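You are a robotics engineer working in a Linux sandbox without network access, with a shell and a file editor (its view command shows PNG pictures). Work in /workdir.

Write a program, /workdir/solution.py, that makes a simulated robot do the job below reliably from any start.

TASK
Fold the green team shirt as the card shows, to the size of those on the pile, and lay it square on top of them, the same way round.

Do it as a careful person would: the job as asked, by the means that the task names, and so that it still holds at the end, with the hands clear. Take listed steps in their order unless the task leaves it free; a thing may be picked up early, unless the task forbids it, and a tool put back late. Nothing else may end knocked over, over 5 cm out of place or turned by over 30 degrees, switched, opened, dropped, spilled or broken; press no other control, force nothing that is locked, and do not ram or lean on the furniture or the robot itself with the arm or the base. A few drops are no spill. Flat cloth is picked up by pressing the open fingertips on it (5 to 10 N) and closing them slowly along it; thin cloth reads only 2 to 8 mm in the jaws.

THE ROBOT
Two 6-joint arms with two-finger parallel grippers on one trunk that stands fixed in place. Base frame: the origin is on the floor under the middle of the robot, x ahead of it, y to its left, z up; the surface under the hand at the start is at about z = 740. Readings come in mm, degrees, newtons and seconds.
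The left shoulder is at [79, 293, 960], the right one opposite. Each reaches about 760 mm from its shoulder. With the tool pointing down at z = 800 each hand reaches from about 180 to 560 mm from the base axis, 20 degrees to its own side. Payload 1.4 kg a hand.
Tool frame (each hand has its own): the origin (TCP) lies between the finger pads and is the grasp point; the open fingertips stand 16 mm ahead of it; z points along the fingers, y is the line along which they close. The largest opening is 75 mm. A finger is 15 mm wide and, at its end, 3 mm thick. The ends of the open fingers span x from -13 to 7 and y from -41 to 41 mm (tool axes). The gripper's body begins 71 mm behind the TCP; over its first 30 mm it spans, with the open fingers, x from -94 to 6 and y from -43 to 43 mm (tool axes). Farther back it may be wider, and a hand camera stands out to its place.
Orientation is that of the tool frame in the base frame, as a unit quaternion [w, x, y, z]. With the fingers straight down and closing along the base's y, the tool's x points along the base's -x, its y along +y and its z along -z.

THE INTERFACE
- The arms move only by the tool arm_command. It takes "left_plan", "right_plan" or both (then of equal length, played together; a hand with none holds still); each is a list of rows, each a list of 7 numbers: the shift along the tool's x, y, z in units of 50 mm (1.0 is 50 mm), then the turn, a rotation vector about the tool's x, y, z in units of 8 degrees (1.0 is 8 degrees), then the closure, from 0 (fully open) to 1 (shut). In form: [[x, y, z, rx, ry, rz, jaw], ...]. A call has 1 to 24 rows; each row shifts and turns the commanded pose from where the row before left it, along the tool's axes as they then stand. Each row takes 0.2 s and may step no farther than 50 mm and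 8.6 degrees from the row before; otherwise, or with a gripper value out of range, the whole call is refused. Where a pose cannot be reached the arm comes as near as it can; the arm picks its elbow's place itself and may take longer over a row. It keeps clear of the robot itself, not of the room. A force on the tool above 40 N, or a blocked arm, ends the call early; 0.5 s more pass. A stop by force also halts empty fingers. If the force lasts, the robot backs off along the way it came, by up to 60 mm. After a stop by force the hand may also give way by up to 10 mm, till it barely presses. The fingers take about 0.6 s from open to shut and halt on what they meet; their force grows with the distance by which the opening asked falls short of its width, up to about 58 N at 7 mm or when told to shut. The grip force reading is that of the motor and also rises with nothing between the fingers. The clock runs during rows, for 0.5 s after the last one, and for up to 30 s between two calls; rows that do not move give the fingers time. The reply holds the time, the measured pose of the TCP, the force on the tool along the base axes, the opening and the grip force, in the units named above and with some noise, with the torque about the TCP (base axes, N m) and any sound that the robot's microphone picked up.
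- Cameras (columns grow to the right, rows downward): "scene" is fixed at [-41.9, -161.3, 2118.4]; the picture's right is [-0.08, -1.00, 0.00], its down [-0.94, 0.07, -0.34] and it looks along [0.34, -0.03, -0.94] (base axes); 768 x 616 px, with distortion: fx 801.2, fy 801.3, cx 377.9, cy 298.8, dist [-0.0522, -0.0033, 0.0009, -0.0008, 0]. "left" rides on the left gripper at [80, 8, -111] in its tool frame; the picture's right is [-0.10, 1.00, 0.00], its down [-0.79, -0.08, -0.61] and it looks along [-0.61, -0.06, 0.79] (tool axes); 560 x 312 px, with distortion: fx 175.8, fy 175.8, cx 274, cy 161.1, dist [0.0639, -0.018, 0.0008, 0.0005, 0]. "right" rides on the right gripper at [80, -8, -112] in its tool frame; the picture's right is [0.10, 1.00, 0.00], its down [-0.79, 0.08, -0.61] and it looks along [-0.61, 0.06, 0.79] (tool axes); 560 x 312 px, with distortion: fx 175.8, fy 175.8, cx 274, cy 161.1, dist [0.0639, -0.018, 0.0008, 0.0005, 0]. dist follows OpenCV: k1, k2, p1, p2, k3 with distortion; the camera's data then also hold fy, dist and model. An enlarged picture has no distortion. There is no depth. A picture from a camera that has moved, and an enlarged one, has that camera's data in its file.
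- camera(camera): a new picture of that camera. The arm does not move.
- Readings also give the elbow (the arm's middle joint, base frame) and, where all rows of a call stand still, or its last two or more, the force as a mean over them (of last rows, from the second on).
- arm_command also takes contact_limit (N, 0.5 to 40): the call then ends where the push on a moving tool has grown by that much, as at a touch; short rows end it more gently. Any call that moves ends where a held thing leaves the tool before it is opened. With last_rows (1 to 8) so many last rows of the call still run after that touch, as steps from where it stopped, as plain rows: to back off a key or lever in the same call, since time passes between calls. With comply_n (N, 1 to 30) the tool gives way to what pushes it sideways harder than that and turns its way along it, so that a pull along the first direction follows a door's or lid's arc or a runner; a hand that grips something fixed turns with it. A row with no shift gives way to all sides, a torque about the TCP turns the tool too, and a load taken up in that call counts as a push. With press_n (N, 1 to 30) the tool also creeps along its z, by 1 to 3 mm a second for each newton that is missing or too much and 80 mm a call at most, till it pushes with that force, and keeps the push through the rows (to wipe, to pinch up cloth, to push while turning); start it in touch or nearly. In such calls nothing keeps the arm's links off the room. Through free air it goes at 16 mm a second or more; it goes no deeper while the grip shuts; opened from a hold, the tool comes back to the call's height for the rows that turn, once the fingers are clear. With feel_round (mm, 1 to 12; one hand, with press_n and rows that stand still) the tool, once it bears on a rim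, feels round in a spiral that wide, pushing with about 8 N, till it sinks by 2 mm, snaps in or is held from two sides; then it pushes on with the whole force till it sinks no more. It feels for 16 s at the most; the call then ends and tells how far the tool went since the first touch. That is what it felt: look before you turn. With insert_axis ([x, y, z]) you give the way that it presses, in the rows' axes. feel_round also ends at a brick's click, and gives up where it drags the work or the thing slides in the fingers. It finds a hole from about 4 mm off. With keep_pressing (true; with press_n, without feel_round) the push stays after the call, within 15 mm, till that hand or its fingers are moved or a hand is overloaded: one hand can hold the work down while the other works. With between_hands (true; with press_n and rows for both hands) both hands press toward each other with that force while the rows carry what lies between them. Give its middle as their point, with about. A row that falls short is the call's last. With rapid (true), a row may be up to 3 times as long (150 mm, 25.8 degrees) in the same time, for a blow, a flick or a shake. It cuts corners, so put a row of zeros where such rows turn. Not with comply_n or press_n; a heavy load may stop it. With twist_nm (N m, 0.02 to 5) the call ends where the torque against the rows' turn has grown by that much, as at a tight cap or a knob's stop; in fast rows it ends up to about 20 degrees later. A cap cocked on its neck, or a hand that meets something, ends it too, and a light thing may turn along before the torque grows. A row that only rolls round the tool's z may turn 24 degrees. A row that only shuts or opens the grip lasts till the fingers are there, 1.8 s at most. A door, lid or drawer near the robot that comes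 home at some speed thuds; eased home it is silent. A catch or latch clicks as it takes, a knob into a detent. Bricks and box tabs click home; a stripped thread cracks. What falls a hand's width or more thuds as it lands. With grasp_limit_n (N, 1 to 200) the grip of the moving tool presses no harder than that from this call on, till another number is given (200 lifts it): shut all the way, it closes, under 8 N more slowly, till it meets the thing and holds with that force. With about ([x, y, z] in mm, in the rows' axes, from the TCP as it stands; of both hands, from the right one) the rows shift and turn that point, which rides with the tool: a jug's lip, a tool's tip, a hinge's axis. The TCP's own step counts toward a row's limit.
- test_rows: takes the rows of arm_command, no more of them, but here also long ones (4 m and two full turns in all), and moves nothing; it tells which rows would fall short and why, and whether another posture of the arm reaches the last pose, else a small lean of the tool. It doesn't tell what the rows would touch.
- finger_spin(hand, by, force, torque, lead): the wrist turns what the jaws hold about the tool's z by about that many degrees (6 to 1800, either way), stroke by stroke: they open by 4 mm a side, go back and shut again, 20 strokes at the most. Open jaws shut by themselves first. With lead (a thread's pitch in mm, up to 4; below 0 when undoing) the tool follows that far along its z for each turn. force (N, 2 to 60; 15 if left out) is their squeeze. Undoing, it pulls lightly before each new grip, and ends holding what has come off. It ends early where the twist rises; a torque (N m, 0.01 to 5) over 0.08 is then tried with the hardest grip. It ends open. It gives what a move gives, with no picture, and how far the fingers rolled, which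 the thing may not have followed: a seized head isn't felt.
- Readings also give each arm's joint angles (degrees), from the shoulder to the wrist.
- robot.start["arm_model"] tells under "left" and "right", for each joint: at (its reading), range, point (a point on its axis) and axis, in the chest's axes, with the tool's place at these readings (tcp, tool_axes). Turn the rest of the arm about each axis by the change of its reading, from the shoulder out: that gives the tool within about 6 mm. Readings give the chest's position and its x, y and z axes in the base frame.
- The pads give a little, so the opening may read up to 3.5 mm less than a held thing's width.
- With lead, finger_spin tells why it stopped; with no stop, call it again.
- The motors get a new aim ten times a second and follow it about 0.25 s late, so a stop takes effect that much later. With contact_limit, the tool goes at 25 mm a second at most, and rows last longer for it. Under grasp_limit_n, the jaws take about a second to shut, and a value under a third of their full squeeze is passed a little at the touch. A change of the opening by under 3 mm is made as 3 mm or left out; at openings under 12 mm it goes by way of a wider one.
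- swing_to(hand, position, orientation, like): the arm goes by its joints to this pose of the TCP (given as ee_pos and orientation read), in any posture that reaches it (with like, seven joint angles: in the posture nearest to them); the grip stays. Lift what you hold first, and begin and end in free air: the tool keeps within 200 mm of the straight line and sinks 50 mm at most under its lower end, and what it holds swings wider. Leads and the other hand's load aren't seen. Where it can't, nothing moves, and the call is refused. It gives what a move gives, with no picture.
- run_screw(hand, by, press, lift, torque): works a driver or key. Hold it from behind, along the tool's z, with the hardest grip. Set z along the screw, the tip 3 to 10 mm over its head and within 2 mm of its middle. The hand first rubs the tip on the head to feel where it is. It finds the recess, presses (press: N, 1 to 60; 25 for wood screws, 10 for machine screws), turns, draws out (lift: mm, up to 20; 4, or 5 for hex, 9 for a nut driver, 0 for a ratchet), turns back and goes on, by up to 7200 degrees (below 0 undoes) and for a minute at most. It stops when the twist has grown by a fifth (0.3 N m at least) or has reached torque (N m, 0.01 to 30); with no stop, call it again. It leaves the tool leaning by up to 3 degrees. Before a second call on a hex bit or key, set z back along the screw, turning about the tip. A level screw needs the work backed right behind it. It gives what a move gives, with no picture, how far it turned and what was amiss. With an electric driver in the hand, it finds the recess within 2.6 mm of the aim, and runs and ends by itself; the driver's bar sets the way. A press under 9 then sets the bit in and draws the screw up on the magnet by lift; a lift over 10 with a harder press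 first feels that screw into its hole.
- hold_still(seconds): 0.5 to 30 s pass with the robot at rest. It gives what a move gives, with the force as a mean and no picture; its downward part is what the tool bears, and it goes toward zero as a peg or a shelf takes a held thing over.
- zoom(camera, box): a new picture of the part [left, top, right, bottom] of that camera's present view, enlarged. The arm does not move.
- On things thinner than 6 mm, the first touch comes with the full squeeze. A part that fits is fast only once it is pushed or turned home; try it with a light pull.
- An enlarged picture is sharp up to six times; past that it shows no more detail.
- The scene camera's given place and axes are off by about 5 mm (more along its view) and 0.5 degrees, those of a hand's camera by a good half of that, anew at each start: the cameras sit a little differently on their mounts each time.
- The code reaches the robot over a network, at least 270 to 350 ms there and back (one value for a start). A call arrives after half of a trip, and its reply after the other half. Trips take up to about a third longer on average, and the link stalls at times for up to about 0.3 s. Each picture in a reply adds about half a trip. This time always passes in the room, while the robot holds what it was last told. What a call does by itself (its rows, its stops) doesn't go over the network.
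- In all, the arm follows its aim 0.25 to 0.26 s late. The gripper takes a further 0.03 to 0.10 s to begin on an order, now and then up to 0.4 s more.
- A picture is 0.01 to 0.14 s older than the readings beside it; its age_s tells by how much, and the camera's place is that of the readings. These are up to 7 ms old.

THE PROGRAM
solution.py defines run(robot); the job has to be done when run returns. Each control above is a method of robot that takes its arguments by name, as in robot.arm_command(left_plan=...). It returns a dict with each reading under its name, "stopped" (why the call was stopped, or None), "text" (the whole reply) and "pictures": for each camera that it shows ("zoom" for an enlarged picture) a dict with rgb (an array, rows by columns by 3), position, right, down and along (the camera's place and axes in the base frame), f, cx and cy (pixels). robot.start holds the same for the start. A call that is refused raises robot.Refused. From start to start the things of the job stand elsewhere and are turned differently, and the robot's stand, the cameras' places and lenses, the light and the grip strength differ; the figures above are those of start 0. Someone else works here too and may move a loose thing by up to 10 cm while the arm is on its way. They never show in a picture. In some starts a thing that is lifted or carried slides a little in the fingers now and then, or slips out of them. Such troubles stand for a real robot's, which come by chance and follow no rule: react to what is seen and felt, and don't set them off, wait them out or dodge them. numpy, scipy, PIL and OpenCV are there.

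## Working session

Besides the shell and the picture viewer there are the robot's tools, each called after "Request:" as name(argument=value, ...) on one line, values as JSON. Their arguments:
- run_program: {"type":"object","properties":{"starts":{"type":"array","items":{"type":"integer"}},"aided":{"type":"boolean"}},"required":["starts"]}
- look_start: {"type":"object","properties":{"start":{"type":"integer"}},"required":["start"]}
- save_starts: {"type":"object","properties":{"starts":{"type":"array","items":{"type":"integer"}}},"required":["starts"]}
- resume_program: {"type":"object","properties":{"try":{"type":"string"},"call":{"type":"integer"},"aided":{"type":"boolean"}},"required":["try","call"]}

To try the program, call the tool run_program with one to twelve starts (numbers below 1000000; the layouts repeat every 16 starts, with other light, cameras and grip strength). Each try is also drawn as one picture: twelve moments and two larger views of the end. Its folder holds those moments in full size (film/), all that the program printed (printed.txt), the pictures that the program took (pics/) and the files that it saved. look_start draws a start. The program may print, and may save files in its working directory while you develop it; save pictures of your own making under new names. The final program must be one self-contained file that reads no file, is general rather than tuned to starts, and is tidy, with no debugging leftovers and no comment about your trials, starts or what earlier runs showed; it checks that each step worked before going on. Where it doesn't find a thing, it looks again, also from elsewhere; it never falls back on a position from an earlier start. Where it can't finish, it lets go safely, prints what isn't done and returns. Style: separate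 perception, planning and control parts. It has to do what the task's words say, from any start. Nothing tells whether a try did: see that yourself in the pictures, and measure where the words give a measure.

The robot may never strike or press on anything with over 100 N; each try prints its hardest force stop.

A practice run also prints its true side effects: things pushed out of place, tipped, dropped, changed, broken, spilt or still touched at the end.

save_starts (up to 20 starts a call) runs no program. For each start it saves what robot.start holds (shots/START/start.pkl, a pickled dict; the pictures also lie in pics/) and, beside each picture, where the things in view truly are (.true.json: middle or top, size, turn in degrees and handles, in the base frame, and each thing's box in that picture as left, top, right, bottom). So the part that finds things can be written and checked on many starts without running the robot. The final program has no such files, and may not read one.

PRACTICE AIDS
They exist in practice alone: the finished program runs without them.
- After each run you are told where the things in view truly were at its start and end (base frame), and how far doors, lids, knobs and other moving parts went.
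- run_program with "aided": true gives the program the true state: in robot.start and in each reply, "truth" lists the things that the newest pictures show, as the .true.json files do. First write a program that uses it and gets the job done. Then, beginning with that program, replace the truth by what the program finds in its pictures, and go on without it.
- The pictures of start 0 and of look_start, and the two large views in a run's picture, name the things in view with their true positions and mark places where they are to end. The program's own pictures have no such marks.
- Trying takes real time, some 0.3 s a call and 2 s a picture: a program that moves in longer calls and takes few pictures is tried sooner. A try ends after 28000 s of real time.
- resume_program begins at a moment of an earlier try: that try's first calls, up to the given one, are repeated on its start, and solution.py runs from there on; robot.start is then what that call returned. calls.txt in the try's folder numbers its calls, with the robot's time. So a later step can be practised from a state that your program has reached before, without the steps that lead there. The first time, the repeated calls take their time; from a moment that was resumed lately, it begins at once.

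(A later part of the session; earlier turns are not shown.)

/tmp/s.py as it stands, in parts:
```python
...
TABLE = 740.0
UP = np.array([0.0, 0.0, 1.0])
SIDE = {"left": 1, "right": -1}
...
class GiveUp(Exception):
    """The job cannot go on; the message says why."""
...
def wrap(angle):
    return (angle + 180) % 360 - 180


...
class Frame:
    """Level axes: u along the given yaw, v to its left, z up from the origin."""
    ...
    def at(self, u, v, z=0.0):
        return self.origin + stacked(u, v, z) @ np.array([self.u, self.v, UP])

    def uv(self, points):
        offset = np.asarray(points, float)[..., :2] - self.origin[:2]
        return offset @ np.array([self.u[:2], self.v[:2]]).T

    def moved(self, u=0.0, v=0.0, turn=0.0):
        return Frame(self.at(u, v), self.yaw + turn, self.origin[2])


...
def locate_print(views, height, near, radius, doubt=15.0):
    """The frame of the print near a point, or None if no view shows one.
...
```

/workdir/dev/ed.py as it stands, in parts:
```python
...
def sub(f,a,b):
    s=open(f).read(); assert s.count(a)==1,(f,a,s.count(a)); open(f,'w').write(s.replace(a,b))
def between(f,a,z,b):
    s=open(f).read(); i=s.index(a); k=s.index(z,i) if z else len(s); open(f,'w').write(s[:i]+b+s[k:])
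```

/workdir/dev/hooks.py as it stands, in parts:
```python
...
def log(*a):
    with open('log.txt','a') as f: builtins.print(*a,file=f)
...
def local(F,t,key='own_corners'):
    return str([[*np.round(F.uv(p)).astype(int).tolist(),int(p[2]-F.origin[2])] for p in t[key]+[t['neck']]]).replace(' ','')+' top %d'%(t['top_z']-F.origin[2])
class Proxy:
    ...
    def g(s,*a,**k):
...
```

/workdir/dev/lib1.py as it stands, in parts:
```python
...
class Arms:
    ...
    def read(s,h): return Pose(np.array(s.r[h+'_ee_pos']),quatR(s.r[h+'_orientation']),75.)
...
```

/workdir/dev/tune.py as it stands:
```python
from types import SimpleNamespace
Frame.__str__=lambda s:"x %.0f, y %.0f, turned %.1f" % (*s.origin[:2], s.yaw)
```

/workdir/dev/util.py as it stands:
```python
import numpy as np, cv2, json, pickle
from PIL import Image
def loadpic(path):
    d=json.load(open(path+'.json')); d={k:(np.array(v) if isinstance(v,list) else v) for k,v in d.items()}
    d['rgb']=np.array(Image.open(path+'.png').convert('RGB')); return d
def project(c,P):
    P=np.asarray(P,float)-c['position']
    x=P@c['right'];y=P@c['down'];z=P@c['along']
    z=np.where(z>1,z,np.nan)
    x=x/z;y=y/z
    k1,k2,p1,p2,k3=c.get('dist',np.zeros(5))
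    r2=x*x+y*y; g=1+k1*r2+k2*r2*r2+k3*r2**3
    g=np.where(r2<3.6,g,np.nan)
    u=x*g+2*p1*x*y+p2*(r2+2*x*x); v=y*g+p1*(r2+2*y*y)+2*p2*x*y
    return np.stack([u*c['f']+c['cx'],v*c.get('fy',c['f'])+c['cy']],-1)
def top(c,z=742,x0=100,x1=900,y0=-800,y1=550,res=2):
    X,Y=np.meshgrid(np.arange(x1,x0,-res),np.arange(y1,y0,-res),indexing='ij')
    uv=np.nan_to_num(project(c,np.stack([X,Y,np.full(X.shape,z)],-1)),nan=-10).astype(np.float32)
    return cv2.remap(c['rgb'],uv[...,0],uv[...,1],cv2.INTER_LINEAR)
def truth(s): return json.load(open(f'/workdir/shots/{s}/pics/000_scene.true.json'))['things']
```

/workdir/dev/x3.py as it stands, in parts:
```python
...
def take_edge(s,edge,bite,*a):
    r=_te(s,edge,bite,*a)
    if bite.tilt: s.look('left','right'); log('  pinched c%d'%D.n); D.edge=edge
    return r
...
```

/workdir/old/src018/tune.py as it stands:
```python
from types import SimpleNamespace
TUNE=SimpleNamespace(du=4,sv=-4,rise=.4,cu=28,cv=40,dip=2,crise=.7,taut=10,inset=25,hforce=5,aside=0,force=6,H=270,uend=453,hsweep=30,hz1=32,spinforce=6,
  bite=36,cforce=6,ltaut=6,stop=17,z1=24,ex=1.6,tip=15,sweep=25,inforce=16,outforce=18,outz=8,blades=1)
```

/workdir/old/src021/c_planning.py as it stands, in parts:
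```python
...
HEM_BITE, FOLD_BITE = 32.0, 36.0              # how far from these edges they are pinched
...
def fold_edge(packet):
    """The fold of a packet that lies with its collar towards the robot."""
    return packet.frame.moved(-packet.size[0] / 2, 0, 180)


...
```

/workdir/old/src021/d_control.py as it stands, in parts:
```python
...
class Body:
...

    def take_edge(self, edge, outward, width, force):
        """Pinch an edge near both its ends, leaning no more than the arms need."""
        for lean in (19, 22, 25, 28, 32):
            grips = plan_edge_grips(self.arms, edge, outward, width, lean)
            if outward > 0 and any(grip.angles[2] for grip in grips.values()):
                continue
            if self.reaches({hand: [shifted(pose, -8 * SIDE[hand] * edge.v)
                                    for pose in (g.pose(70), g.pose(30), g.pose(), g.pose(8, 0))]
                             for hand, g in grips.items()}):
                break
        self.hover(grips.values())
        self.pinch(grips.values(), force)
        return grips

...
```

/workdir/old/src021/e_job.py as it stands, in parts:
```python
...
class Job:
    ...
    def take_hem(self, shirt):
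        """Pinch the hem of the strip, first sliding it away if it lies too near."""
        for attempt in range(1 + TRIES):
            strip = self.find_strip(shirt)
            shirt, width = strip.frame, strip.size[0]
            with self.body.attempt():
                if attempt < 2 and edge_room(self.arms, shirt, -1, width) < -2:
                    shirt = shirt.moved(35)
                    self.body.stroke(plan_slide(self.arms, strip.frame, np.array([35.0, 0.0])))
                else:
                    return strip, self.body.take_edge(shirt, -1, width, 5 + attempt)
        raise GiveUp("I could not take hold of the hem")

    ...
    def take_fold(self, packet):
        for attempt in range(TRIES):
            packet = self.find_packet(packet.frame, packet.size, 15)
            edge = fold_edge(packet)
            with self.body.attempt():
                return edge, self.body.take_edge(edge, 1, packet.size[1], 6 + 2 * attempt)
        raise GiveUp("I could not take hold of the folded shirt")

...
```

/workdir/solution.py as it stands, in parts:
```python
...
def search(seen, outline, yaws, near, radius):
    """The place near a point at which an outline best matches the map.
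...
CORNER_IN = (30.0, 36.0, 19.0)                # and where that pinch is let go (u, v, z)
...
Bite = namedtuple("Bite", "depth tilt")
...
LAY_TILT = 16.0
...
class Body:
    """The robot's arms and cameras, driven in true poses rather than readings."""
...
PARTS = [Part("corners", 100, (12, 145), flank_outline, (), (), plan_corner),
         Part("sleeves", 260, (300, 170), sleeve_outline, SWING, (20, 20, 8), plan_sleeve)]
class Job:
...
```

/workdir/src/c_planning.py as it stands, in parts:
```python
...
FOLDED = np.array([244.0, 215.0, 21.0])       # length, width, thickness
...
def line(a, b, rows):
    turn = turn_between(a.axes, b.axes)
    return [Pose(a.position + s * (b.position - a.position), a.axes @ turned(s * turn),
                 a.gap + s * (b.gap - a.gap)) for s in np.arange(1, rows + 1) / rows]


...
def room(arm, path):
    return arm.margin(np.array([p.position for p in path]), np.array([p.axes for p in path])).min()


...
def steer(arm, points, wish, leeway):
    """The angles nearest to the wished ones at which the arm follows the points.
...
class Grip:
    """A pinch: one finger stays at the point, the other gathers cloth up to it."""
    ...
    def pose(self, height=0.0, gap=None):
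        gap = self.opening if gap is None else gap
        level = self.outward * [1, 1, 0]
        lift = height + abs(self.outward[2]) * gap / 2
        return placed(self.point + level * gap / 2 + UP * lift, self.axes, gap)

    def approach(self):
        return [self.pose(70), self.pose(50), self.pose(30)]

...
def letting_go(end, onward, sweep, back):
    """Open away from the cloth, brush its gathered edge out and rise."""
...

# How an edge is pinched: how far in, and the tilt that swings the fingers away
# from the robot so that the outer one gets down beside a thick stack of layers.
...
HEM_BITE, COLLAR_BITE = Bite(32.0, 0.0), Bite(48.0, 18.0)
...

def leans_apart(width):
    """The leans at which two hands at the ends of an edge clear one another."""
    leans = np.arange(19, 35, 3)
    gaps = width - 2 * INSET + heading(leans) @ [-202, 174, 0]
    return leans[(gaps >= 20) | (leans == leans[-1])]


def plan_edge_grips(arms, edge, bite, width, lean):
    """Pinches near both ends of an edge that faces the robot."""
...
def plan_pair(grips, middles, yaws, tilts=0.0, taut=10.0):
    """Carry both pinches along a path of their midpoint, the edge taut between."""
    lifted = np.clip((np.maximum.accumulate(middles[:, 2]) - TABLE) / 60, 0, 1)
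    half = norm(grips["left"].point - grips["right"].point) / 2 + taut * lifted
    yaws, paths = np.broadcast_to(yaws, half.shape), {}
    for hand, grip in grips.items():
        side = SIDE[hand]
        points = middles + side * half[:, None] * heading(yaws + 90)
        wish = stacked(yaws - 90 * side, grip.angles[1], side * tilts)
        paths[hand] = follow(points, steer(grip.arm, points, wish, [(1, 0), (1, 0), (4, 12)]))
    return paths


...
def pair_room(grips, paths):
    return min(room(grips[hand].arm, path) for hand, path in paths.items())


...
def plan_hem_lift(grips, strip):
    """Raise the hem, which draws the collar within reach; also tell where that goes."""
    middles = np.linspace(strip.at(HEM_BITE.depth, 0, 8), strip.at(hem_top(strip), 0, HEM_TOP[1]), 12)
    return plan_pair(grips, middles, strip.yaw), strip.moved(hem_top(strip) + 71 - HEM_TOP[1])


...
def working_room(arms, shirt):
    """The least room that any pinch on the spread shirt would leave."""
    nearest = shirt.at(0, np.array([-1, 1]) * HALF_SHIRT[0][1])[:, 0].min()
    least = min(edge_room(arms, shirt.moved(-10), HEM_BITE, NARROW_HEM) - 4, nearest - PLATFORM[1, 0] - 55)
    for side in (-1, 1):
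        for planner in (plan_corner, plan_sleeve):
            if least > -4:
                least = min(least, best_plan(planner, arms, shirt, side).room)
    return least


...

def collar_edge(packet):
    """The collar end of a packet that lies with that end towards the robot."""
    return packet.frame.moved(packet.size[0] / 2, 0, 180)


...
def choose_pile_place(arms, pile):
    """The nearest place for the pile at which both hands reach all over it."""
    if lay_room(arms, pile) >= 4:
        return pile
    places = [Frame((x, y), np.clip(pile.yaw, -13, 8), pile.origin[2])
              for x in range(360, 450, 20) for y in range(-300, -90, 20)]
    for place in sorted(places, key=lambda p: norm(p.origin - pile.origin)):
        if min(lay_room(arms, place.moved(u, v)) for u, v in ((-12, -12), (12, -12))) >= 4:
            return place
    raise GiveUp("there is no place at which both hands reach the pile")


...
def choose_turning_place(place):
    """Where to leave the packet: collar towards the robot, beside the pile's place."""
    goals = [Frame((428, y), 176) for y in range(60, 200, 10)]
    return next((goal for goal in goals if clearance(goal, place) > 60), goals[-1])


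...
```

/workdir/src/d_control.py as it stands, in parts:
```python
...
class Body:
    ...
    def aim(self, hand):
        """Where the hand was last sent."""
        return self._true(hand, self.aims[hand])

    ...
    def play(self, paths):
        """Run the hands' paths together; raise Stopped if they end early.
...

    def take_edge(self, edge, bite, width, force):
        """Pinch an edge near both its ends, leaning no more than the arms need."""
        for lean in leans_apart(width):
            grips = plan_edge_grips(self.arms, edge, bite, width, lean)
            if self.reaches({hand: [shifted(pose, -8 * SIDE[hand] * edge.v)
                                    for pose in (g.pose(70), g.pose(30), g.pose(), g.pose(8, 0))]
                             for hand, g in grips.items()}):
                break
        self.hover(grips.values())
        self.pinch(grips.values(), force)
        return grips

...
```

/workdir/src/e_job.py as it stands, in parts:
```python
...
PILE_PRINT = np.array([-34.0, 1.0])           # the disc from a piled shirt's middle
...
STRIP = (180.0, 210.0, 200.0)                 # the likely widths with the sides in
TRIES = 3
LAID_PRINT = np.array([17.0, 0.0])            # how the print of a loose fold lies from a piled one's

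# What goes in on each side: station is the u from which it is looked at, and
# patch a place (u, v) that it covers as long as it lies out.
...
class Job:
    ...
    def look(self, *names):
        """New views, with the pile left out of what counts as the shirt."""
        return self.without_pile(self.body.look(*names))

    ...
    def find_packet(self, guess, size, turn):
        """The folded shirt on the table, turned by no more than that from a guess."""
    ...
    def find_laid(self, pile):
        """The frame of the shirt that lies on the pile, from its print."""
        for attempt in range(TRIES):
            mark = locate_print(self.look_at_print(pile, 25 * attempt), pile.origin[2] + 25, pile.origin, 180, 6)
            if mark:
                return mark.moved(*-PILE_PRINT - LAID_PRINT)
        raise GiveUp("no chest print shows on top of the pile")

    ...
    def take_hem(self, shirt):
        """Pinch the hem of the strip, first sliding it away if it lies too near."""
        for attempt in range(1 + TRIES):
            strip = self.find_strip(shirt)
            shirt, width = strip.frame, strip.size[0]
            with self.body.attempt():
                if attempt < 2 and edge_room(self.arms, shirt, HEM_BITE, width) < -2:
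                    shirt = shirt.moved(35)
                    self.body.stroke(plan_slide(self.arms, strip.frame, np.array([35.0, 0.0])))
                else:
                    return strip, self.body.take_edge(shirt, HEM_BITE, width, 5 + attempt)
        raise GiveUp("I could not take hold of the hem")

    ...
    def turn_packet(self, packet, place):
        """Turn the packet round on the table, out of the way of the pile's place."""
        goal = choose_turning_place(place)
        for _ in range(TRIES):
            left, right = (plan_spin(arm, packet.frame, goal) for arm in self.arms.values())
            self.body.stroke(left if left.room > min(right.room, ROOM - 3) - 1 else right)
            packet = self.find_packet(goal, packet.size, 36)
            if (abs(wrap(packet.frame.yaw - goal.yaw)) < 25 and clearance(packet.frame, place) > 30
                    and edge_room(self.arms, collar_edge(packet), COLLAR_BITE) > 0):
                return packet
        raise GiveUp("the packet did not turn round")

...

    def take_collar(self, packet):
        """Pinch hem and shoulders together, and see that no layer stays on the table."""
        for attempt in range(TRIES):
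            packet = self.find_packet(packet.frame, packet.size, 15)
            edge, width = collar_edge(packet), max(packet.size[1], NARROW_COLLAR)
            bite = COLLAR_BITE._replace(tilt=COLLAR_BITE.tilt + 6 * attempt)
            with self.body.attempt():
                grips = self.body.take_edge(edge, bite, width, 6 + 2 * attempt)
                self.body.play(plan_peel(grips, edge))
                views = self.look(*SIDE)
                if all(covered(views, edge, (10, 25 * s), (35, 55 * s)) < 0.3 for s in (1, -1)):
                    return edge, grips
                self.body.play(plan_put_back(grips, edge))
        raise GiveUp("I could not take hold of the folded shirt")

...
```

```bash
cd /workdir && sed -n 195,407p old/src021/c_planning.py; sed -n 205,262p old/src021/e_job.py
```

```text
def best_plan(planner, arms, shirt, side, *details):
    """The plan for the arm on that side, or for the other if it has more room."""
    near, far = (planner(arms[hand], shirt, side, *details) for hand in list(SIDE)[::side])
    return near if near.room >= min(far.room, ROOM - 2) else far


HEM_BITE, FOLD_BITE = 32.0, 36.0              # how far from these edges they are pinched
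INSET = 25.0                                  # and how far from their ends
NARROW_HEM = 170.0


def plan_edge_grips(arms, edge, outward, width, lean):
    """Pinches near both ends of an edge, the hands leaning apart to clear one another.

    The edge's u points away from the robot; outward is 1 if that is off the
    cloth, as at the packet's fold, and -1 at the hem.
    """
    grips, bite = {}, FOLD_BITE if outward > 0 else HEM_BITE
    for hand, side in SIDE.items():
        point = edge.at(-outward * bite, side * (width / 2 - INSET))
        hardest = point + 24 * outward * edge.u + 50 * (outward > 0) * UP
        angles, = steer(arms[hand], hardest, (edge.yaw - 90 * side, lean, 0), [(1, 0), (1, 0), (3, 8)])
        grips[hand] = Grip(arms[hand], point, outward * edge.u, angles, bite + 16)
    return grips


def edge_room(arms, edge, outward, width=FOLDED[1]):
    """The room for those pinches, less for hands that have to roll."""
    grips = plan_edge_grips(arms, edge, outward, width, 26).values()
    return min(room(g.arm, g.approach()[1:] + [g.pose()]) - abs(g.angles[2]) / 2 for g in grips)


def plan_pair(grips, middles, yaws, tilts=0.0, taut=10.0):
    """Carry both pinches along a path of their midpoint, the edge taut between.

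    A tilt swings the fingers away from the robot.
    """
    lifted = np.clip((np.maximum.accumulate(middles[:, 2]) - TABLE) / 60, 0, 1)
    half = norm(grips["left"].point - grips["right"].point) / 2 + taut * lifted
    yaws, paths = np.broadcast_to(yaws, half.shape), {}
    for hand, grip in grips.items():
        side = SIDE[hand]
        points = middles + side * half[:, None] * heading(yaws + 90)
        wish = stacked(yaws - 90 * side, grip.angles[1], side * tilts)
        paths[hand] = follow(points, steer(grip.arm, points, wish, [(1, 0), (1, 0), (4, 12)]))
    return paths


def pair_room(grips, paths):
    return min(room(grips[hand].arm, path) for hand, path in paths.items())


HEM_TOP = np.array([265.0, 270.0])            # the x and the height to which the hem rises
COLLAR_TIP = 498.0
HEM_END = np.array([453.0, 32.0])             # the u and the height at which it is let go


def hem_top(strip):
    return (HEM_TOP[0] - strip.origin[0]) / strip.u[0]


def plan_hem_lift(grips, strip):
    """Raise the hem, which draws the collar within reach; also tell where that goes."""
    middles = np.linspace(strip.at(HEM_BITE, 0, 8), strip.at(hem_top(strip), 0, HEM_TOP[1]), 12)
    return plan_pair(grips, middles, strip.yaw), strip.moved(hem_top(strip) + 71 - HEM_TOP[1])


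def plan_hem_fold(grips, strip, drawn):
    """Swing the raised hem down on the collar, where that now lies, and let go."""
    end, aside = strip.uv(drawn.at(HEM_END[0] - HEM_BITE, 0))
    fold = strip.uv(drawn.at(COLLAR_TIP - FOLDED[0] + 10, 0))[0]
    top, hang = hem_top(strip), FOLDED[0] - HEM_BITE - 10
    angle = np.linspace(0, np.pi / 2, 13)
    u = np.r_[top, (top + fold) / 2, fold + (end - fold) * np.sin(angle), end + 45]
    z = np.r_[HEM_TOP[1], (HEM_TOP[1] + hang) / 2, HEM_END[1] + (hang - HEM_END[1]) * np.cos(angle), HEM_END[1]]
    paths = plan_pair(grips, strip.at(u, np.linspace(0, aside, len(u)), z), strip.yaw)
    release = {}
    for hand, (*_, last, swept) in paths.items():
        opened, swept = shifted(last, 15 * strip.u, 30.0), shifted(swept, gap=30.0)
        release[hand] = (line(last, opened, 2) + [opened] + line(opened, swept, 3)
                         + line(swept, shifted(swept, 50 * UP - 30 * strip.u), 2))
    return {hand: path[:-1] for hand, path in paths.items()}, release


def plan_slide(arms, shirt, shift):
    """Draw the spread shirt along by a fingertip near its leading edge."""
    way = shift / norm(shift)
    start, span, _ = outline_sides(spread_outline())
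    rim = np.linspace(start, start + span, 30).reshape(-1, 2) - SHIRT_MIDDLE
    lead = rim[np.argmax(rim @ way / norm(rim))]
    plans = []
    for arm, share in product(arms.values(), (0.85, 0.75, 0.65)):
        first = SHIRT_MIDDLE + share * lead
        points = shirt.at(*np.linspace(first, first + shift, int(norm(shift) / 12) + 3).T)
        yaw = bearing(points[0] - BASE[arm.hand])
        angles = max((steer(arm, p, (yaw, 5, 0), [(1, 0), (4, 12), (1, 0)])[0] for p in points[[0, -1]]),
                     key=lambda a: abs(a[1] - 5))
        plans.append((plan_stroke(arm, points, [angles] * len(points), 6, gap=0.0), abs(angles[1]) / 20 - 10 * share))
    return max(plans, key=lambda plan: plan[0].room - plan[1])[0]


def working_room(arms, shirt):
    """The least room that any pinch on the spread shirt would leave."""
    nearest = shirt.at(0, np.array([-1, 1]) * HALF_SHIRT[0][1])[:, 0].min()
    least = min(edge_room(arms, shirt.moved(-10), -1, NARROW_HEM) - 4, nearest - PLATFORM[1, 0] - 55)
    for side in (-1, 1):
        for planner in (plan_corner, plan_sleeve):
            if least > -4:
                least = min(least, best_plan(planner, arms, shirt, side).room)
    return least


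def choose_shift(arms, shirt):
    """The shortest slide (u, v) that brings the whole shirt within easy reach."""
    if working_room(arms, shirt) >= 2:
        return np.zeros(2)
    best = np.array([min(250 + 2 * abs(shirt.yaw), 272), np.clip(shirt.origin[1], -60, 200)])
    shifts = [shirt.uv(best + [x, y]) for x in (0, 12, -10) for y in (0, -25, 25)]
    rooms = [min(working_room(arms, shirt.moved(*s)), 3) - abs(s[1]) / 25 for s in shifts]
    return shifts[np.argmax(rooms)]


SPIN_GAIN = 0.73                              # the share of the hand's turn that the packet follows
CREEP = 3.0                                   # how far it slips to the right as the pile goes back
HANG = 215.0                                  # how far it hangs below the fingers
LAY_END = np.array([19.0, 24.0])              # where they stop: within the pile's edge, and above it


def plan_spin(arm, packet, goal):
    """Turn and shift the packet under the open fingertips; it lags the turn."""
    turn = np.clip(wrap(goal.yaw - packet.yaw) / SPIN_GAIN, -200, 200)
    rows = int(max(abs(turn) / 8, norm(goal.origin - packet.origin) / 20)) + 3
    points = np.linspace(packet.at(0, 0, 8), goal.at(0, 0, 8), rows)
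    yaws = bearing(points - BASE[arm.hand]).mean() + turn * np.linspace(-0.5, 0.5, rows)
    angles = steer(arm, points, stacked(yaws, 13, 0), [(1, 0), (3, 6), (3, 2)])
    return plan_stroke(arm, points, angles, 6)


def fold_edge(packet):
    """The fold of a packet that lies with its collar towards the robot."""
    return packet.frame.moved(-packet.size[0] / 2, 0, 180)


def lay_points(pile):
    """Down behind the pile, then forward over it so that the collar trails."""
    share = np.linspace(0, 1, 15)
    far, near = FOLDED[0] / 2 + 25, LAY_END[0] - FOLDED[0] / 2
    low = LAY_END[1] + (HANG - 35 - LAY_END[1]) * (1 - np.minimum(share / 0.9, 1) ** 1.6)
    points = pile.at(np.r_[far - 40, far, far + 5, far + (near - far) * share], CREEP,
                     np.r_[HANG + 25, HANG + 20, HANG - 5, low])
    return points, np.r_[0, 0, 0, share] * 15


def plan_lay(grips, edge, pile):
    """Peel the packet off the table, carry it over and lay it on the pile."""
    lay, tilts = lay_points(pile)
    start = (grips["left"].point + grips["right"].point) / 2 + 8 * UP
    top = edge.at(-110, 0, lay[0, 2] - TABLE)
    angle = np.linspace(0, np.pi / 2, 12)[:, None]
    lift = start + (top - start) * ([1, 1, 0] * (1 - np.cos(angle)) + UP * np.sin(angle))
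    share = (1 - np.cos(np.linspace(0, np.pi, 14)[1:-1])) / 2
    carry = top + share[:, None] * (lay[0] - top)
    yaws = edge.yaw + wrap(pile.yaw - edge.yaw) * np.r_[np.zeros(len(lift)), share, np.ones(len(lay))]
    return plan_pair(grips, np.r_[lift, carry, lay], yaws, np.r_[np.zeros(len(lift) + len(carry)), tilts], taut=6)


def lay_room(arms, pile):
    """The least room that the two hands have while they lay the packet on this pile."""
    grips = plan_edge_grips(arms, Frame((480, 0), 0), 1, FOLDED[1], 22)
    points, tilts = lay_points(pile)
    points = np.r_[points[[1, 3, 10, -1]], pile.at([-135, -125], 0, [25, 75])]
    return pair_room(grips, plan_pair(grips, points, pile.yaw, tilts[[1, 3, 10, -1, -1, 0]]))


def choose_pile_place(arms, pile):
    """The nearest place for the pile at which both hands reach all over it."""
    if lay_room(arms, pile) >= 4:
        return pile
    places = [Frame((x, y), np.clip(pile.yaw, -13, 8), pile.origin[2])
              for x in range(360, 430, 20) for y in range(-300, -90, 20)]
    for place in sorted(places, key=lambda p: norm(p.origin - pile.origin)):
        if min(lay_room(arms, place.moved(u, v)) for u, v in ((-12, -12), (12, -12))) >= 4:
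            return place
    raise GiveUp("there is no place at which both hands reach the pile")


def clearance(packet, pile):
    """The gap between a packet and a pile that lie at these frames."""
    corners = CORNERS * FOLDED[:2] / 2
    rim = np.linspace(corners, np.roll(corners, 1, 0), 8).reshape(-1, 2)
    return (abs(pile.uv(packet.at(*rim.T))) - FOLDED[:2] / 2).max(1).min()


def choose_turning_place(place):
    """Where to leave the packet: collar towards the robot, beside the pile's place."""
    goals = [Frame((378, y), 165) for y in range(60, 200, 10)]
    return next((goal for goal in goals if clearance(goal, place) > 60), goals[-1])


def plan_drag(arm, start, goal, height, force):
    """Slide the pile under the open fingers, laid flat and across its way if they can be."""
    share = np.linspace(0, 1, int(norm(goal.origin - start.origin) / 16) + 4)
    share = (share + (1 - np.cos(np.pi * share)) / 2) / 2
    way, turn = goal.origin - start.origin, wrap(goal.yaw - start.yaw)
    swing = bearing(start.origin + way / 2 - BASE[arm.hand])
    plans = []
    for offset in (0, 30, -30):
        points = start.at(0, offset, height) + share[:, None] * way
        for yaw in swing + np.arange(-90, 91, 10):
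            angles = stacked(yaw + turn * (share - 0.5), BLADE_LEAN, 0)
            askew = abs(np.sin(np.radians(yaw - bearing(way))))
            plans.append((plan_stroke(arm, points, angles, force, touch=blades), 2 * askew + abs(offset) / 15))
    return max(plans, key=lambda plan: plan[0].room - plan[1])[0]
                           height=TABLE + 5, gates=(35, 25, 18, 12, 8, 6))
        drawn = seen.frame if seen.doubt < 2 * DOUBT else drawn
        for paths in plan_hem_fold(grips, strip.frame, drawn):
            self.body.play(paths)
        packet = self.find_packet(drawn.moved(COLLAR_TIP - FOLDED[0] / 2), FOLDED[:2], 9)
        if abs(packet.size - FOLDED[:2]).max() > TOLERANCE:
            self.faults.append("the folded shirt measures %.0f by %.0f mm" % tuple(packet.size))
        return packet

    def turn_packet(self, packet, place):
        """Turn the packet round on the table, out of the way of the pile's place."""
        goal = choose_turning_place(place)
        for _ in range(TRIES):
            left, right = (plan_spin(arm, packet.frame, goal) for arm in self.arms.values())
            self.body.stroke(left if left.room > min(right.room, ROOM - 3) - 1 else right)
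            packet = self.find_packet(goal, packet.size, 36)
            if (abs(wrap(packet.frame.yaw - goal.yaw)) < 25 and clearance(packet.frame, place) > 30
                    and edge_room(self.arms, fold_edge(packet), 1) > 0):
                return packet
        raise GiveUp("the packet did not turn round")

    def fetch_pile(self, place):
        """Slide the pile to where both hands reach it."""
        for _ in range(TRIES):
            if lay_room(self.arms, self.pile) >= 3:
                return
            with self.body.attempt():
                self.body.stroke(plan_drag(self.arms["right"], self.pile, place, 0, 16), amends=2)
                self.pile = place
            self.check_pile()
        if lay_room(self.arms, self.pile) < 0:
            raise GiveUp("the pile did not come within reach")

    def take_fold(self, packet):
        for attempt in range(TRIES):
            packet = self.find_packet(packet.frame, packet.size, 15)
            edge = fold_edge(packet)
            with self.body.attempt():
                return edge, self.body.take_edge(edge, 1, packet.size[1], 6 + 2 * attempt)
        raise GiveUp("I could not take hold of the folded shirt")

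    def lay_on_pile(self, packet):
        edge, grips = self.take_fold(packet)
        onward = -self.pile.u
        self.body.play({hand: line(self.body.aim(hand), path[0], 2) + path[1:] + path[-1:] * 2
                        + letting_go(path[-1], onward, 25, -15 * onward)
                        for hand, path in plan_lay(grips, edge, self.pile).items()})
        self.laid = self.find_laid(self.pile)
        offset, skew = abs(self.pile.uv(self.laid.origin)).max(), abs(wrap(self.laid.yaw - self.pile.yaw))
        if offset > TOLERANCE or skew > 10:
            self.faults.append("the shirt lies %.0f mm and %.0f degrees off the pile" % (offset, skew))

    def return_pile(self, home):
        """Slide the pile back, going by the print of whichever shirt is on top."""
        for attempt in range(1 + TRIES):
            distance, turn = norm(home.uv(self.pile.origin)), abs(wrap(home.yaw - self.pile.yaw))
            if distance < 15 + 5 * attempt and turn < 15:
                return
```

```bash
cd /workdir && cp -r src old/src023 && cat dev/ed.py && cat > /tmp/ed1.py <<'E'
exec(open('/workdir/dev/ed.py').read())
between(P,'# How an edge is pinched','def leans_apart','''HEM_BITE, FOLD_BITE = 32.0, 36.0              # how far from these edges they are pinched
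INSET = 25.0                                  # and how far from their ends
NARROW_HEM, NARROW_FOLD = 170.0, 205.0


''')
between(P,'def plan_edge_grips','def plan_pair(','''def plan_edge_grips(arms, edge, outward, width, lean):
    """Pinches near both ends of an edge whose u points away from the robot.

    outward is 1 if that is off the cloth, as at the packet's fold, and -1 at the hem.
    """
    grips, bite = {}, FOLD_BITE if outward > 0 else HEM_BITE
    for hand, side in SIDE.items():
        point = edge.at(-outward * bite, side * (width / 2 - INSET))
        hardest = point + 24 * outward * edge.u + 50 * (outward > 0) * UP
        angles, = steer(arms[hand], hardest, (edge.yaw - 90 * side, lean, 0), [(1, 0), (1, 0), (3, 8)])
        grips[hand] = Grip(arms[hand], point, outward * edge.u, angles, bite + 16)
    return grips


def edge_room(arms, edge, outward, width=FOLDED[1]):
    """The room for those pinches, less for hands that have to roll."""
    grips = plan_edge_grips(arms, edge, outward, width, 26).values()
    return min(room(g.arm, g.approach()[1:] + [g.pose()]) - abs(g.angles[2]) / 2 for g in grips)


''')
s=open(P).read().replace('HEM_BITE.depth','HEM_BITE'); open(P,'w').write(s)
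sub(P,'edge_room(arms, shirt.moved(-10), HEM_BITE, NARROW_HEM)','edge_room(arms, shirt.moved(-10), -1, NARROW_HEM)')
sub(P,'''the edge taut between."""''','''the edge taut between.

    A tilt swings the fingers away from the robot.
    """''')
between(P,'SPIN_GAIN =','def plan_spin','''SPIN_GAIN = 0.75                              # the share of the hand's turn that the packet follows
CREEP = 3.0                                   # how far it slips to the right as the pile goes back
HANG = 215.0                                  # how far it hangs below the fingers
LAY_END = np.array([19.0, 24.0])              # where they stop: within the pile's edge, and above it


''')
between(P,'def collar_edge','def choose_pile_place','''def fold_edge(packet):
    """The fold of a packet that lies with its collar towards the robot."""
    return packet.frame.moved(-packet.size[0] / 2, 0, 180)


def lay_points(pile):
    """Down behind the pile, then forward over it so that the collar trails; with the tilts."""
    share = np.linspace(0, 1, 15)
    far, near = FOLDED[0] / 2 + 25, LAY_END[0] - FOLDED[0] / 2
    low = LAY_END[1] + (HANG - 35 - LAY_END[1]) * (1 - np.minimum(share / 0.9, 1) ** 1.6)
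    points = pile.at(np.r_[far - 40, far, far + 5, far + (near - far) * share], CREEP,
                     np.r_[HANG + 25, HANG + 20, HANG - 5, low])
    return points, np.r_[0, 0, 0, share] * 15


def plan_carry(grips, edge, pile):
    """Peel the packet off the table and carry it, hanging, to above the pile."""
    goal = lay_points(pile)[0][0]
    start = (grips["left"].point + grips["right"].point) / 2 + 8 * UP
    top = edge.at(-110, 0, goal[2] - TABLE)
    angle = np.linspace(0, np.pi / 2, 12)[:, None]
    lift = start + (top - start) * ([1, 1, 0] * (1 - np.cos(angle)) + UP * np.sin(angle))
    share = (1 - np.cos(np.linspace(0, np.pi, 14)[1:])) / 2
    yaws = edge.yaw + wrap(pile.yaw - edge.yaw) * np.r_[np.zeros(len(lift)), share]
    return plan_pair(grips, np.r_[lift, top + share[:, None] * (goal - top)], yaws, taut=6)


def plan_lay(grips, pile):
    points, tilts = lay_points(pile)
    return plan_pair(grips, points, pile.yaw, tilts, taut=6)


def lay_room(arms, pile):
    """The least room that the two hands have while they lay the packet on this pile."""
    grips = plan_edge_grips(arms, Frame((480, 0), 0), 1, FOLDED[1], 22)
    points, tilts = lay_points(pile)
    points = np.r_[points[[1, 3, 10, -1]], pile.at([-135, -125], 0, [25, 75])]
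    return pair_room(grips, plan_pair(grips, points, pile.yaw, tilts[[1, 3, 10, -1, -1, 0]]))


''')
sub(P,'range(360, 450, 20)','range(360, 430, 20)')
sub(P,'Frame((428, y), 176)','Frame((378, y), 165)')
sub(C,'def take_edge(self, edge, bite, width, force)','def take_edge(self, edge, outward, width, force)')
sub(C,'''            grips = plan_edge_grips(self.arms, edge, bite, width, lean)
''','''            grips = plan_edge_grips(self.arms, edge, outward, width, lean)
            if outward > 0 and any(grip.angles[2] for grip in grips.values()):
                continue
''')
sub(J,'edge_room(self.arms, shirt, HEM_BITE, width)','edge_room(self.arms, shirt, -1, width)')
sub(J,'take_edge(shirt, HEM_BITE, width','take_edge(shirt, -1, width')
sub(J,'edge_room(self.arms, collar_edge(packet), COLLAR_BITE)','edge_room(self.arms, fold_edge(packet), 1)')
between(J,'    def take_collar','        self.laid = self.find_laid(self.pile)\n        offset','''    def take_fold(self, packet):
        for attempt in range(TRIES):
            packet = self.find_packet(packet.frame, packet.size, 15)
            edge, width = fold_edge(packet), max(packet.size[1], NARROW_FOLD)
            with self.body.attempt():
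                return edge, self.body.take_edge(edge, 1, width, 6 + 2 * attempt)
        raise GiveUp("I could not take hold of the folded shirt")

    def lay_askew(self):
        """How far to the left and how turned the held shirt lies on the pile, if that shows."""
        mark = locate_print(self.body.look("scene", *SIDE), self.pile.origin[2] + 22, self.pile.origin, 120, 4)
        if mark is None:
            return 0.0, 0.0
        return self.pile.uv(mark.moved(*-PILE_PRINT - LAID_PRINT).origin)[1] - CREEP, wrap(mark.yaw - self.pile.yaw)

    def lay_on_pile(self, packet):
        """Lay the packet down; while it lies askew, lift it and lay it again."""
        edge, grips = self.take_fold(packet)
        goal = self.pile
        self.body.play({hand: line(self.body.aim(hand), path[0], 2) + path[1:]
                        for hand, path in plan_carry(grips, edge, goal).items()})
        for attempt in range(LAYS):
            paths = plan_lay(grips, goal)
            self.body.play({hand: path + path[-1:] for hand, path in paths.items()})
            aside, skew = self.lay_askew()
            if attempt == LAYS - 1 or abs(aside) + 2 * abs(skew) < ASKEW:
                break
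            self.body.play({hand: path[::-1] for hand, path in paths.items()})
            goal = goal.moved(0, -aside, -skew)
        self.body.play({hand: letting_go(path[-1], -goal.u, 25, 15 * goal.u) for hand, path in paths.items()})
''')
sub(J,'TRIES = 3\n','TRIES = 3\nLAYS = 2\nASKEW = 10.0\n')
E
python /tmp/ed1.py; cat dev/sim.py
```

```text
A,B,P,C,J=['/workdir/src/'+n for n in ('a_geometry.py','b_perception.py','c_planning.py','d_control.py','e_job.py')]; T='/workdir/dev/tune.py'
def sub(f,a,b):
    s=open(f).read(); assert s.count(a)==1,(f,a,s.count(a)); open(f,'w').write(s.replace(a,b))
def between(f,a,z,b):
    s=open(f).read(); i=s.index(a); k=s.index(z,i) if z else len(s); open(f,'w').write(s[:i]+b+s[k:])
"""Kinematic dry run: renders flat outlines for the cameras, checks rows."""
import sys,os,pickle,json,numpy as np,cv2
sys.path.insert(0,'/workdir/dev')
from scipy.spatial.transform import Rotation
from util import truth
os.makedirs('/tmp/dry',exist_ok=True); os.chdir('/tmp/dry')
def dry(k):
    os.environ['START']=str(k); G={}; exec(open('/workdir/solution.py').read(),G); Frame=G['Frame']; T=truth(k%16)
    S=pickle.load(open(f'/workdir/shots/{k%16}/start.pkl','rb')); t=max(T[1:],key=lambda x:x['centre'][2]); pile=Frame(t['centre'],t['yaw']+90,802); shirt=G['true_frame'](T[0])
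    class R:
        class Refused(Exception): pass
        start=S; st=dict(S,stopped=None,text='')
        def arm_command(s,**k):
            for h in ('left','right'):
                if h+'_plan' not in k: continue
                rows=k[h+'_plan']; assert 1<=len(rows)<=24; q=s.st[h+'_orientation']; A=Rotation.from_quat([*q[1:],q[0]]); p=np.array(s.st[h+'_ee_pos'])
                for r in rows:
                    assert np.linalg.norm(r[:3])<=1 and np.linalg.norm(r[3:6])<=1.07 and 0<=r[6]<=1
                    p=p+A.apply(np.array(r[:3])*50); A=A*Rotation.from_rotvec(np.radians(r[3:6])*8)
                    m=G['Arm'](h).margin(p,A.as_matrix())
                    if m<0: G['log']('   !!margin',h,p.round(),round(m))
                q=A.as_quat(); s.st=dict(s.st); s.st[h+'_ee_pos']=p; s.st[h+'_orientation']=[q[3],*q[:3]]; s.st[h+'_opening']=max(3,75*(1-r[6]))
            return s.st
        def test_rows(s,**k): return {'text':'every row is in reach'}
        def camera(s,camera): return S
        def zoom(s,**k): return S
    Job=G['Job']; Fit=G['Fit']
    def find_pile(s,v): s.pile=s.pile or pile; return True
    Job.find_pile=find_pile
    G['search']=lambda seen,o,yaws,near,radius:((shirt if radius>400 else Frame(near,np.mean(yaws))),1.)
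    G['fit_outline']=lambda v,f,shape,size=(),*a,**k:Fit(f,np.array(size,float),1.)
    cnt=[0]
    def cov(v,f,c,s):
        cnt[0]+=1; return [1,1,0,1,0,0][(cnt[0]-1)%6] if cnt[0]<=13 else 0
    G['covered']=cov; G['bare_area']=lambda *a,**k:0; G['locate_print']=lambda v,h,near,*a,**k:Frame(Frame(near,G['D'].yaw).at(-17,1),G['D'].yaw,830)
    lp=Job.look_at_print
    def look_at_print(s,p,h): G['D'].yaw=p.yaw; return lp(s,p,h)
    Job.look_at_print=look_at_print
    G['log']('==== start',k); G['run'](R())
if os.path.exists('log.txt'): os.remove('log.txt')
for k in sys.argv[1:]: dry(int(k))
```

```bash
cd /workdir && cat > dev/x4.py <<'E'
# cv, cuff u, cuff v (left sleeve), cuff v (right sleeve), lays
PLAN={0:(36,361,-18,-10,2),1:(32,361,-10,-10,1),3:(36,361,-10,-10,2),4:(40,361,-18,-10,1),6:(36,372,-18,-10,2),8:(36,361,-22,-18,1),10:(32,352,-22,-14,2),
2:(36,361,-18,-10,2),5:(36,361,-18,-10,2),7:(36,361,-18,-10,2),9:(36,361,-18,-10,2),11:(36,361,-18,-10,2),12:(36,361,-18,-10,2),13:(36,361,-18,-10,2),14:(36,361,-18,-10,2),15:(36,361,-18,-10,2)}
_v=PLAN[START%16]; CORNER_IN=(30.,_v[0],19.); LAYS=_v[4]; ASKEW=0; log('VARIANT',_v)
_ps=plan_sleeve
def plan_sleeve(arm,shirt,side,*a):
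    global CUFF_IN
    CUFF_IN=(_v[1],_v[2] if side>0 else _v[3],26.); return _ps(arm,shirt,side,*a)
PARTS[1]=PARTS[1]._replace(planner=plan_sleeve)
_la=Job.lay_askew
def lay_askew(s):
    r=_la(s); log('   askew c%d'%D.n,np.array(r),'true',D.truth and D.pile and local(D.pile,D.truth,'corners')+local(D.pile,D.truth)); return r
Job.lay_askew=lay_askew
E
cat > dev/x5.py <<'E'
# tilt, outer finger's depth, opening, end z, lay tilt
PLAN={5:(3,0,58,14,16),7:(6,0,58,14,16),9:(9,0,58,14,16),12:(5,6,66,10,16),14:(7,6,50,18,16)}
_v=PLAN[START%16]; COLLAR_BITE=Bite(44.,float(_v[0])); LAY_END=np.array([122,_v[3]],float); LAY_TILT=float(_v[4]); log('VARIANT',('B',)+_v)
_peg=plan_edge_grips
def plan_edge_grips(arms, edge, bite, width, lean):
    if not bite.tilt: return _peg(arms,edge,bite,width,lean)
    grips={}; tilt=_v[0]+(bite.tilt-_v[0])/2
    for hand,side in SIDE.items():
        point=edge.at(_v[1],side*(width/2-INSET))
        angles,=steer(arms[hand],point,(edge.yaw-90*side,lean,tilt*side),[(1,0),(1,0),(3,8)])
        grips[hand]=Grip(arms[hand],point,edge.u,angles,_v[2])
    return grips
def peel_points(edge): return np.linspace(edge.at(_v[1],0,8),edge.at(90,0,85),7)
_te=Body.take_edge
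def take_edge(s,edge,bite,*a):
    r=_te(s,edge,bite,*a)
    if bite.tilt: s.look('left','right'); log('  pinched c%d'%D.n); D.edge=edge
    return r
Body.take_edge=take_edge
_look=Job.look
def look(s,*n):
    r=_look(s,*n)
    if len(n)==2: log('  peeled c%d'%D.n,D.truth and local(D.edge,D.truth))
    return r
Job.look=look
E
cat > dev/mix.py <<'E'
"""python dev/mix.py 'layouts for B' extraA extraB"""
import sys,glob
cat=lambda d,x:''.join(open(f).read() for f in sorted(glob.glob(d+'/[a-e]_*.py'))+['/workdir/dev/tune.py','/workdir/dev/hooks.py',x])
A,B=cat('/workdir/src',sys.argv[2]),cat('/workdir/old/src023',sys.argv[3])
open('/workdir/solution.py','w').write(f'''import os,re
_m=re.search(r'start(\\d+)',os.getcwd()); _S=int(_m.group(1)) if _m else int(os.environ.get('START',0))
exec({B!r} if _S%16 in ({sys.argv[1]}) else {A!r})
''')
E
python dev/mix.py 5,7,9,12,14 dev/x4.py dev/x5.py && time python dev/sim.py 0 1 3 4 5 7 9 12 14 2>&1 | tail; grep -E '!!|room=-|Error|====' /tmp/dry/log.txt | cut -c1-160 | head -40
```

```text
The shirt lies folded on the pile.
The shirt lies folded on the pile.
The shirt lies folded on the pile.
The shirt lies folded on the pile.
The shirt lies folded on the pile.
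The shirt lies folded on the pile.
The shirt lies folded on the pile.
The shirt lies folded on the pile.
The shirt lies folded on the pile.
==== start 0
==== start 1
==== start 3
==== start 4
==== start 5
==== start 7
==== start 9
==== start 12
==== start 14
real	0m22.497s
user	0m21.898s
sys	0m0.803s
```

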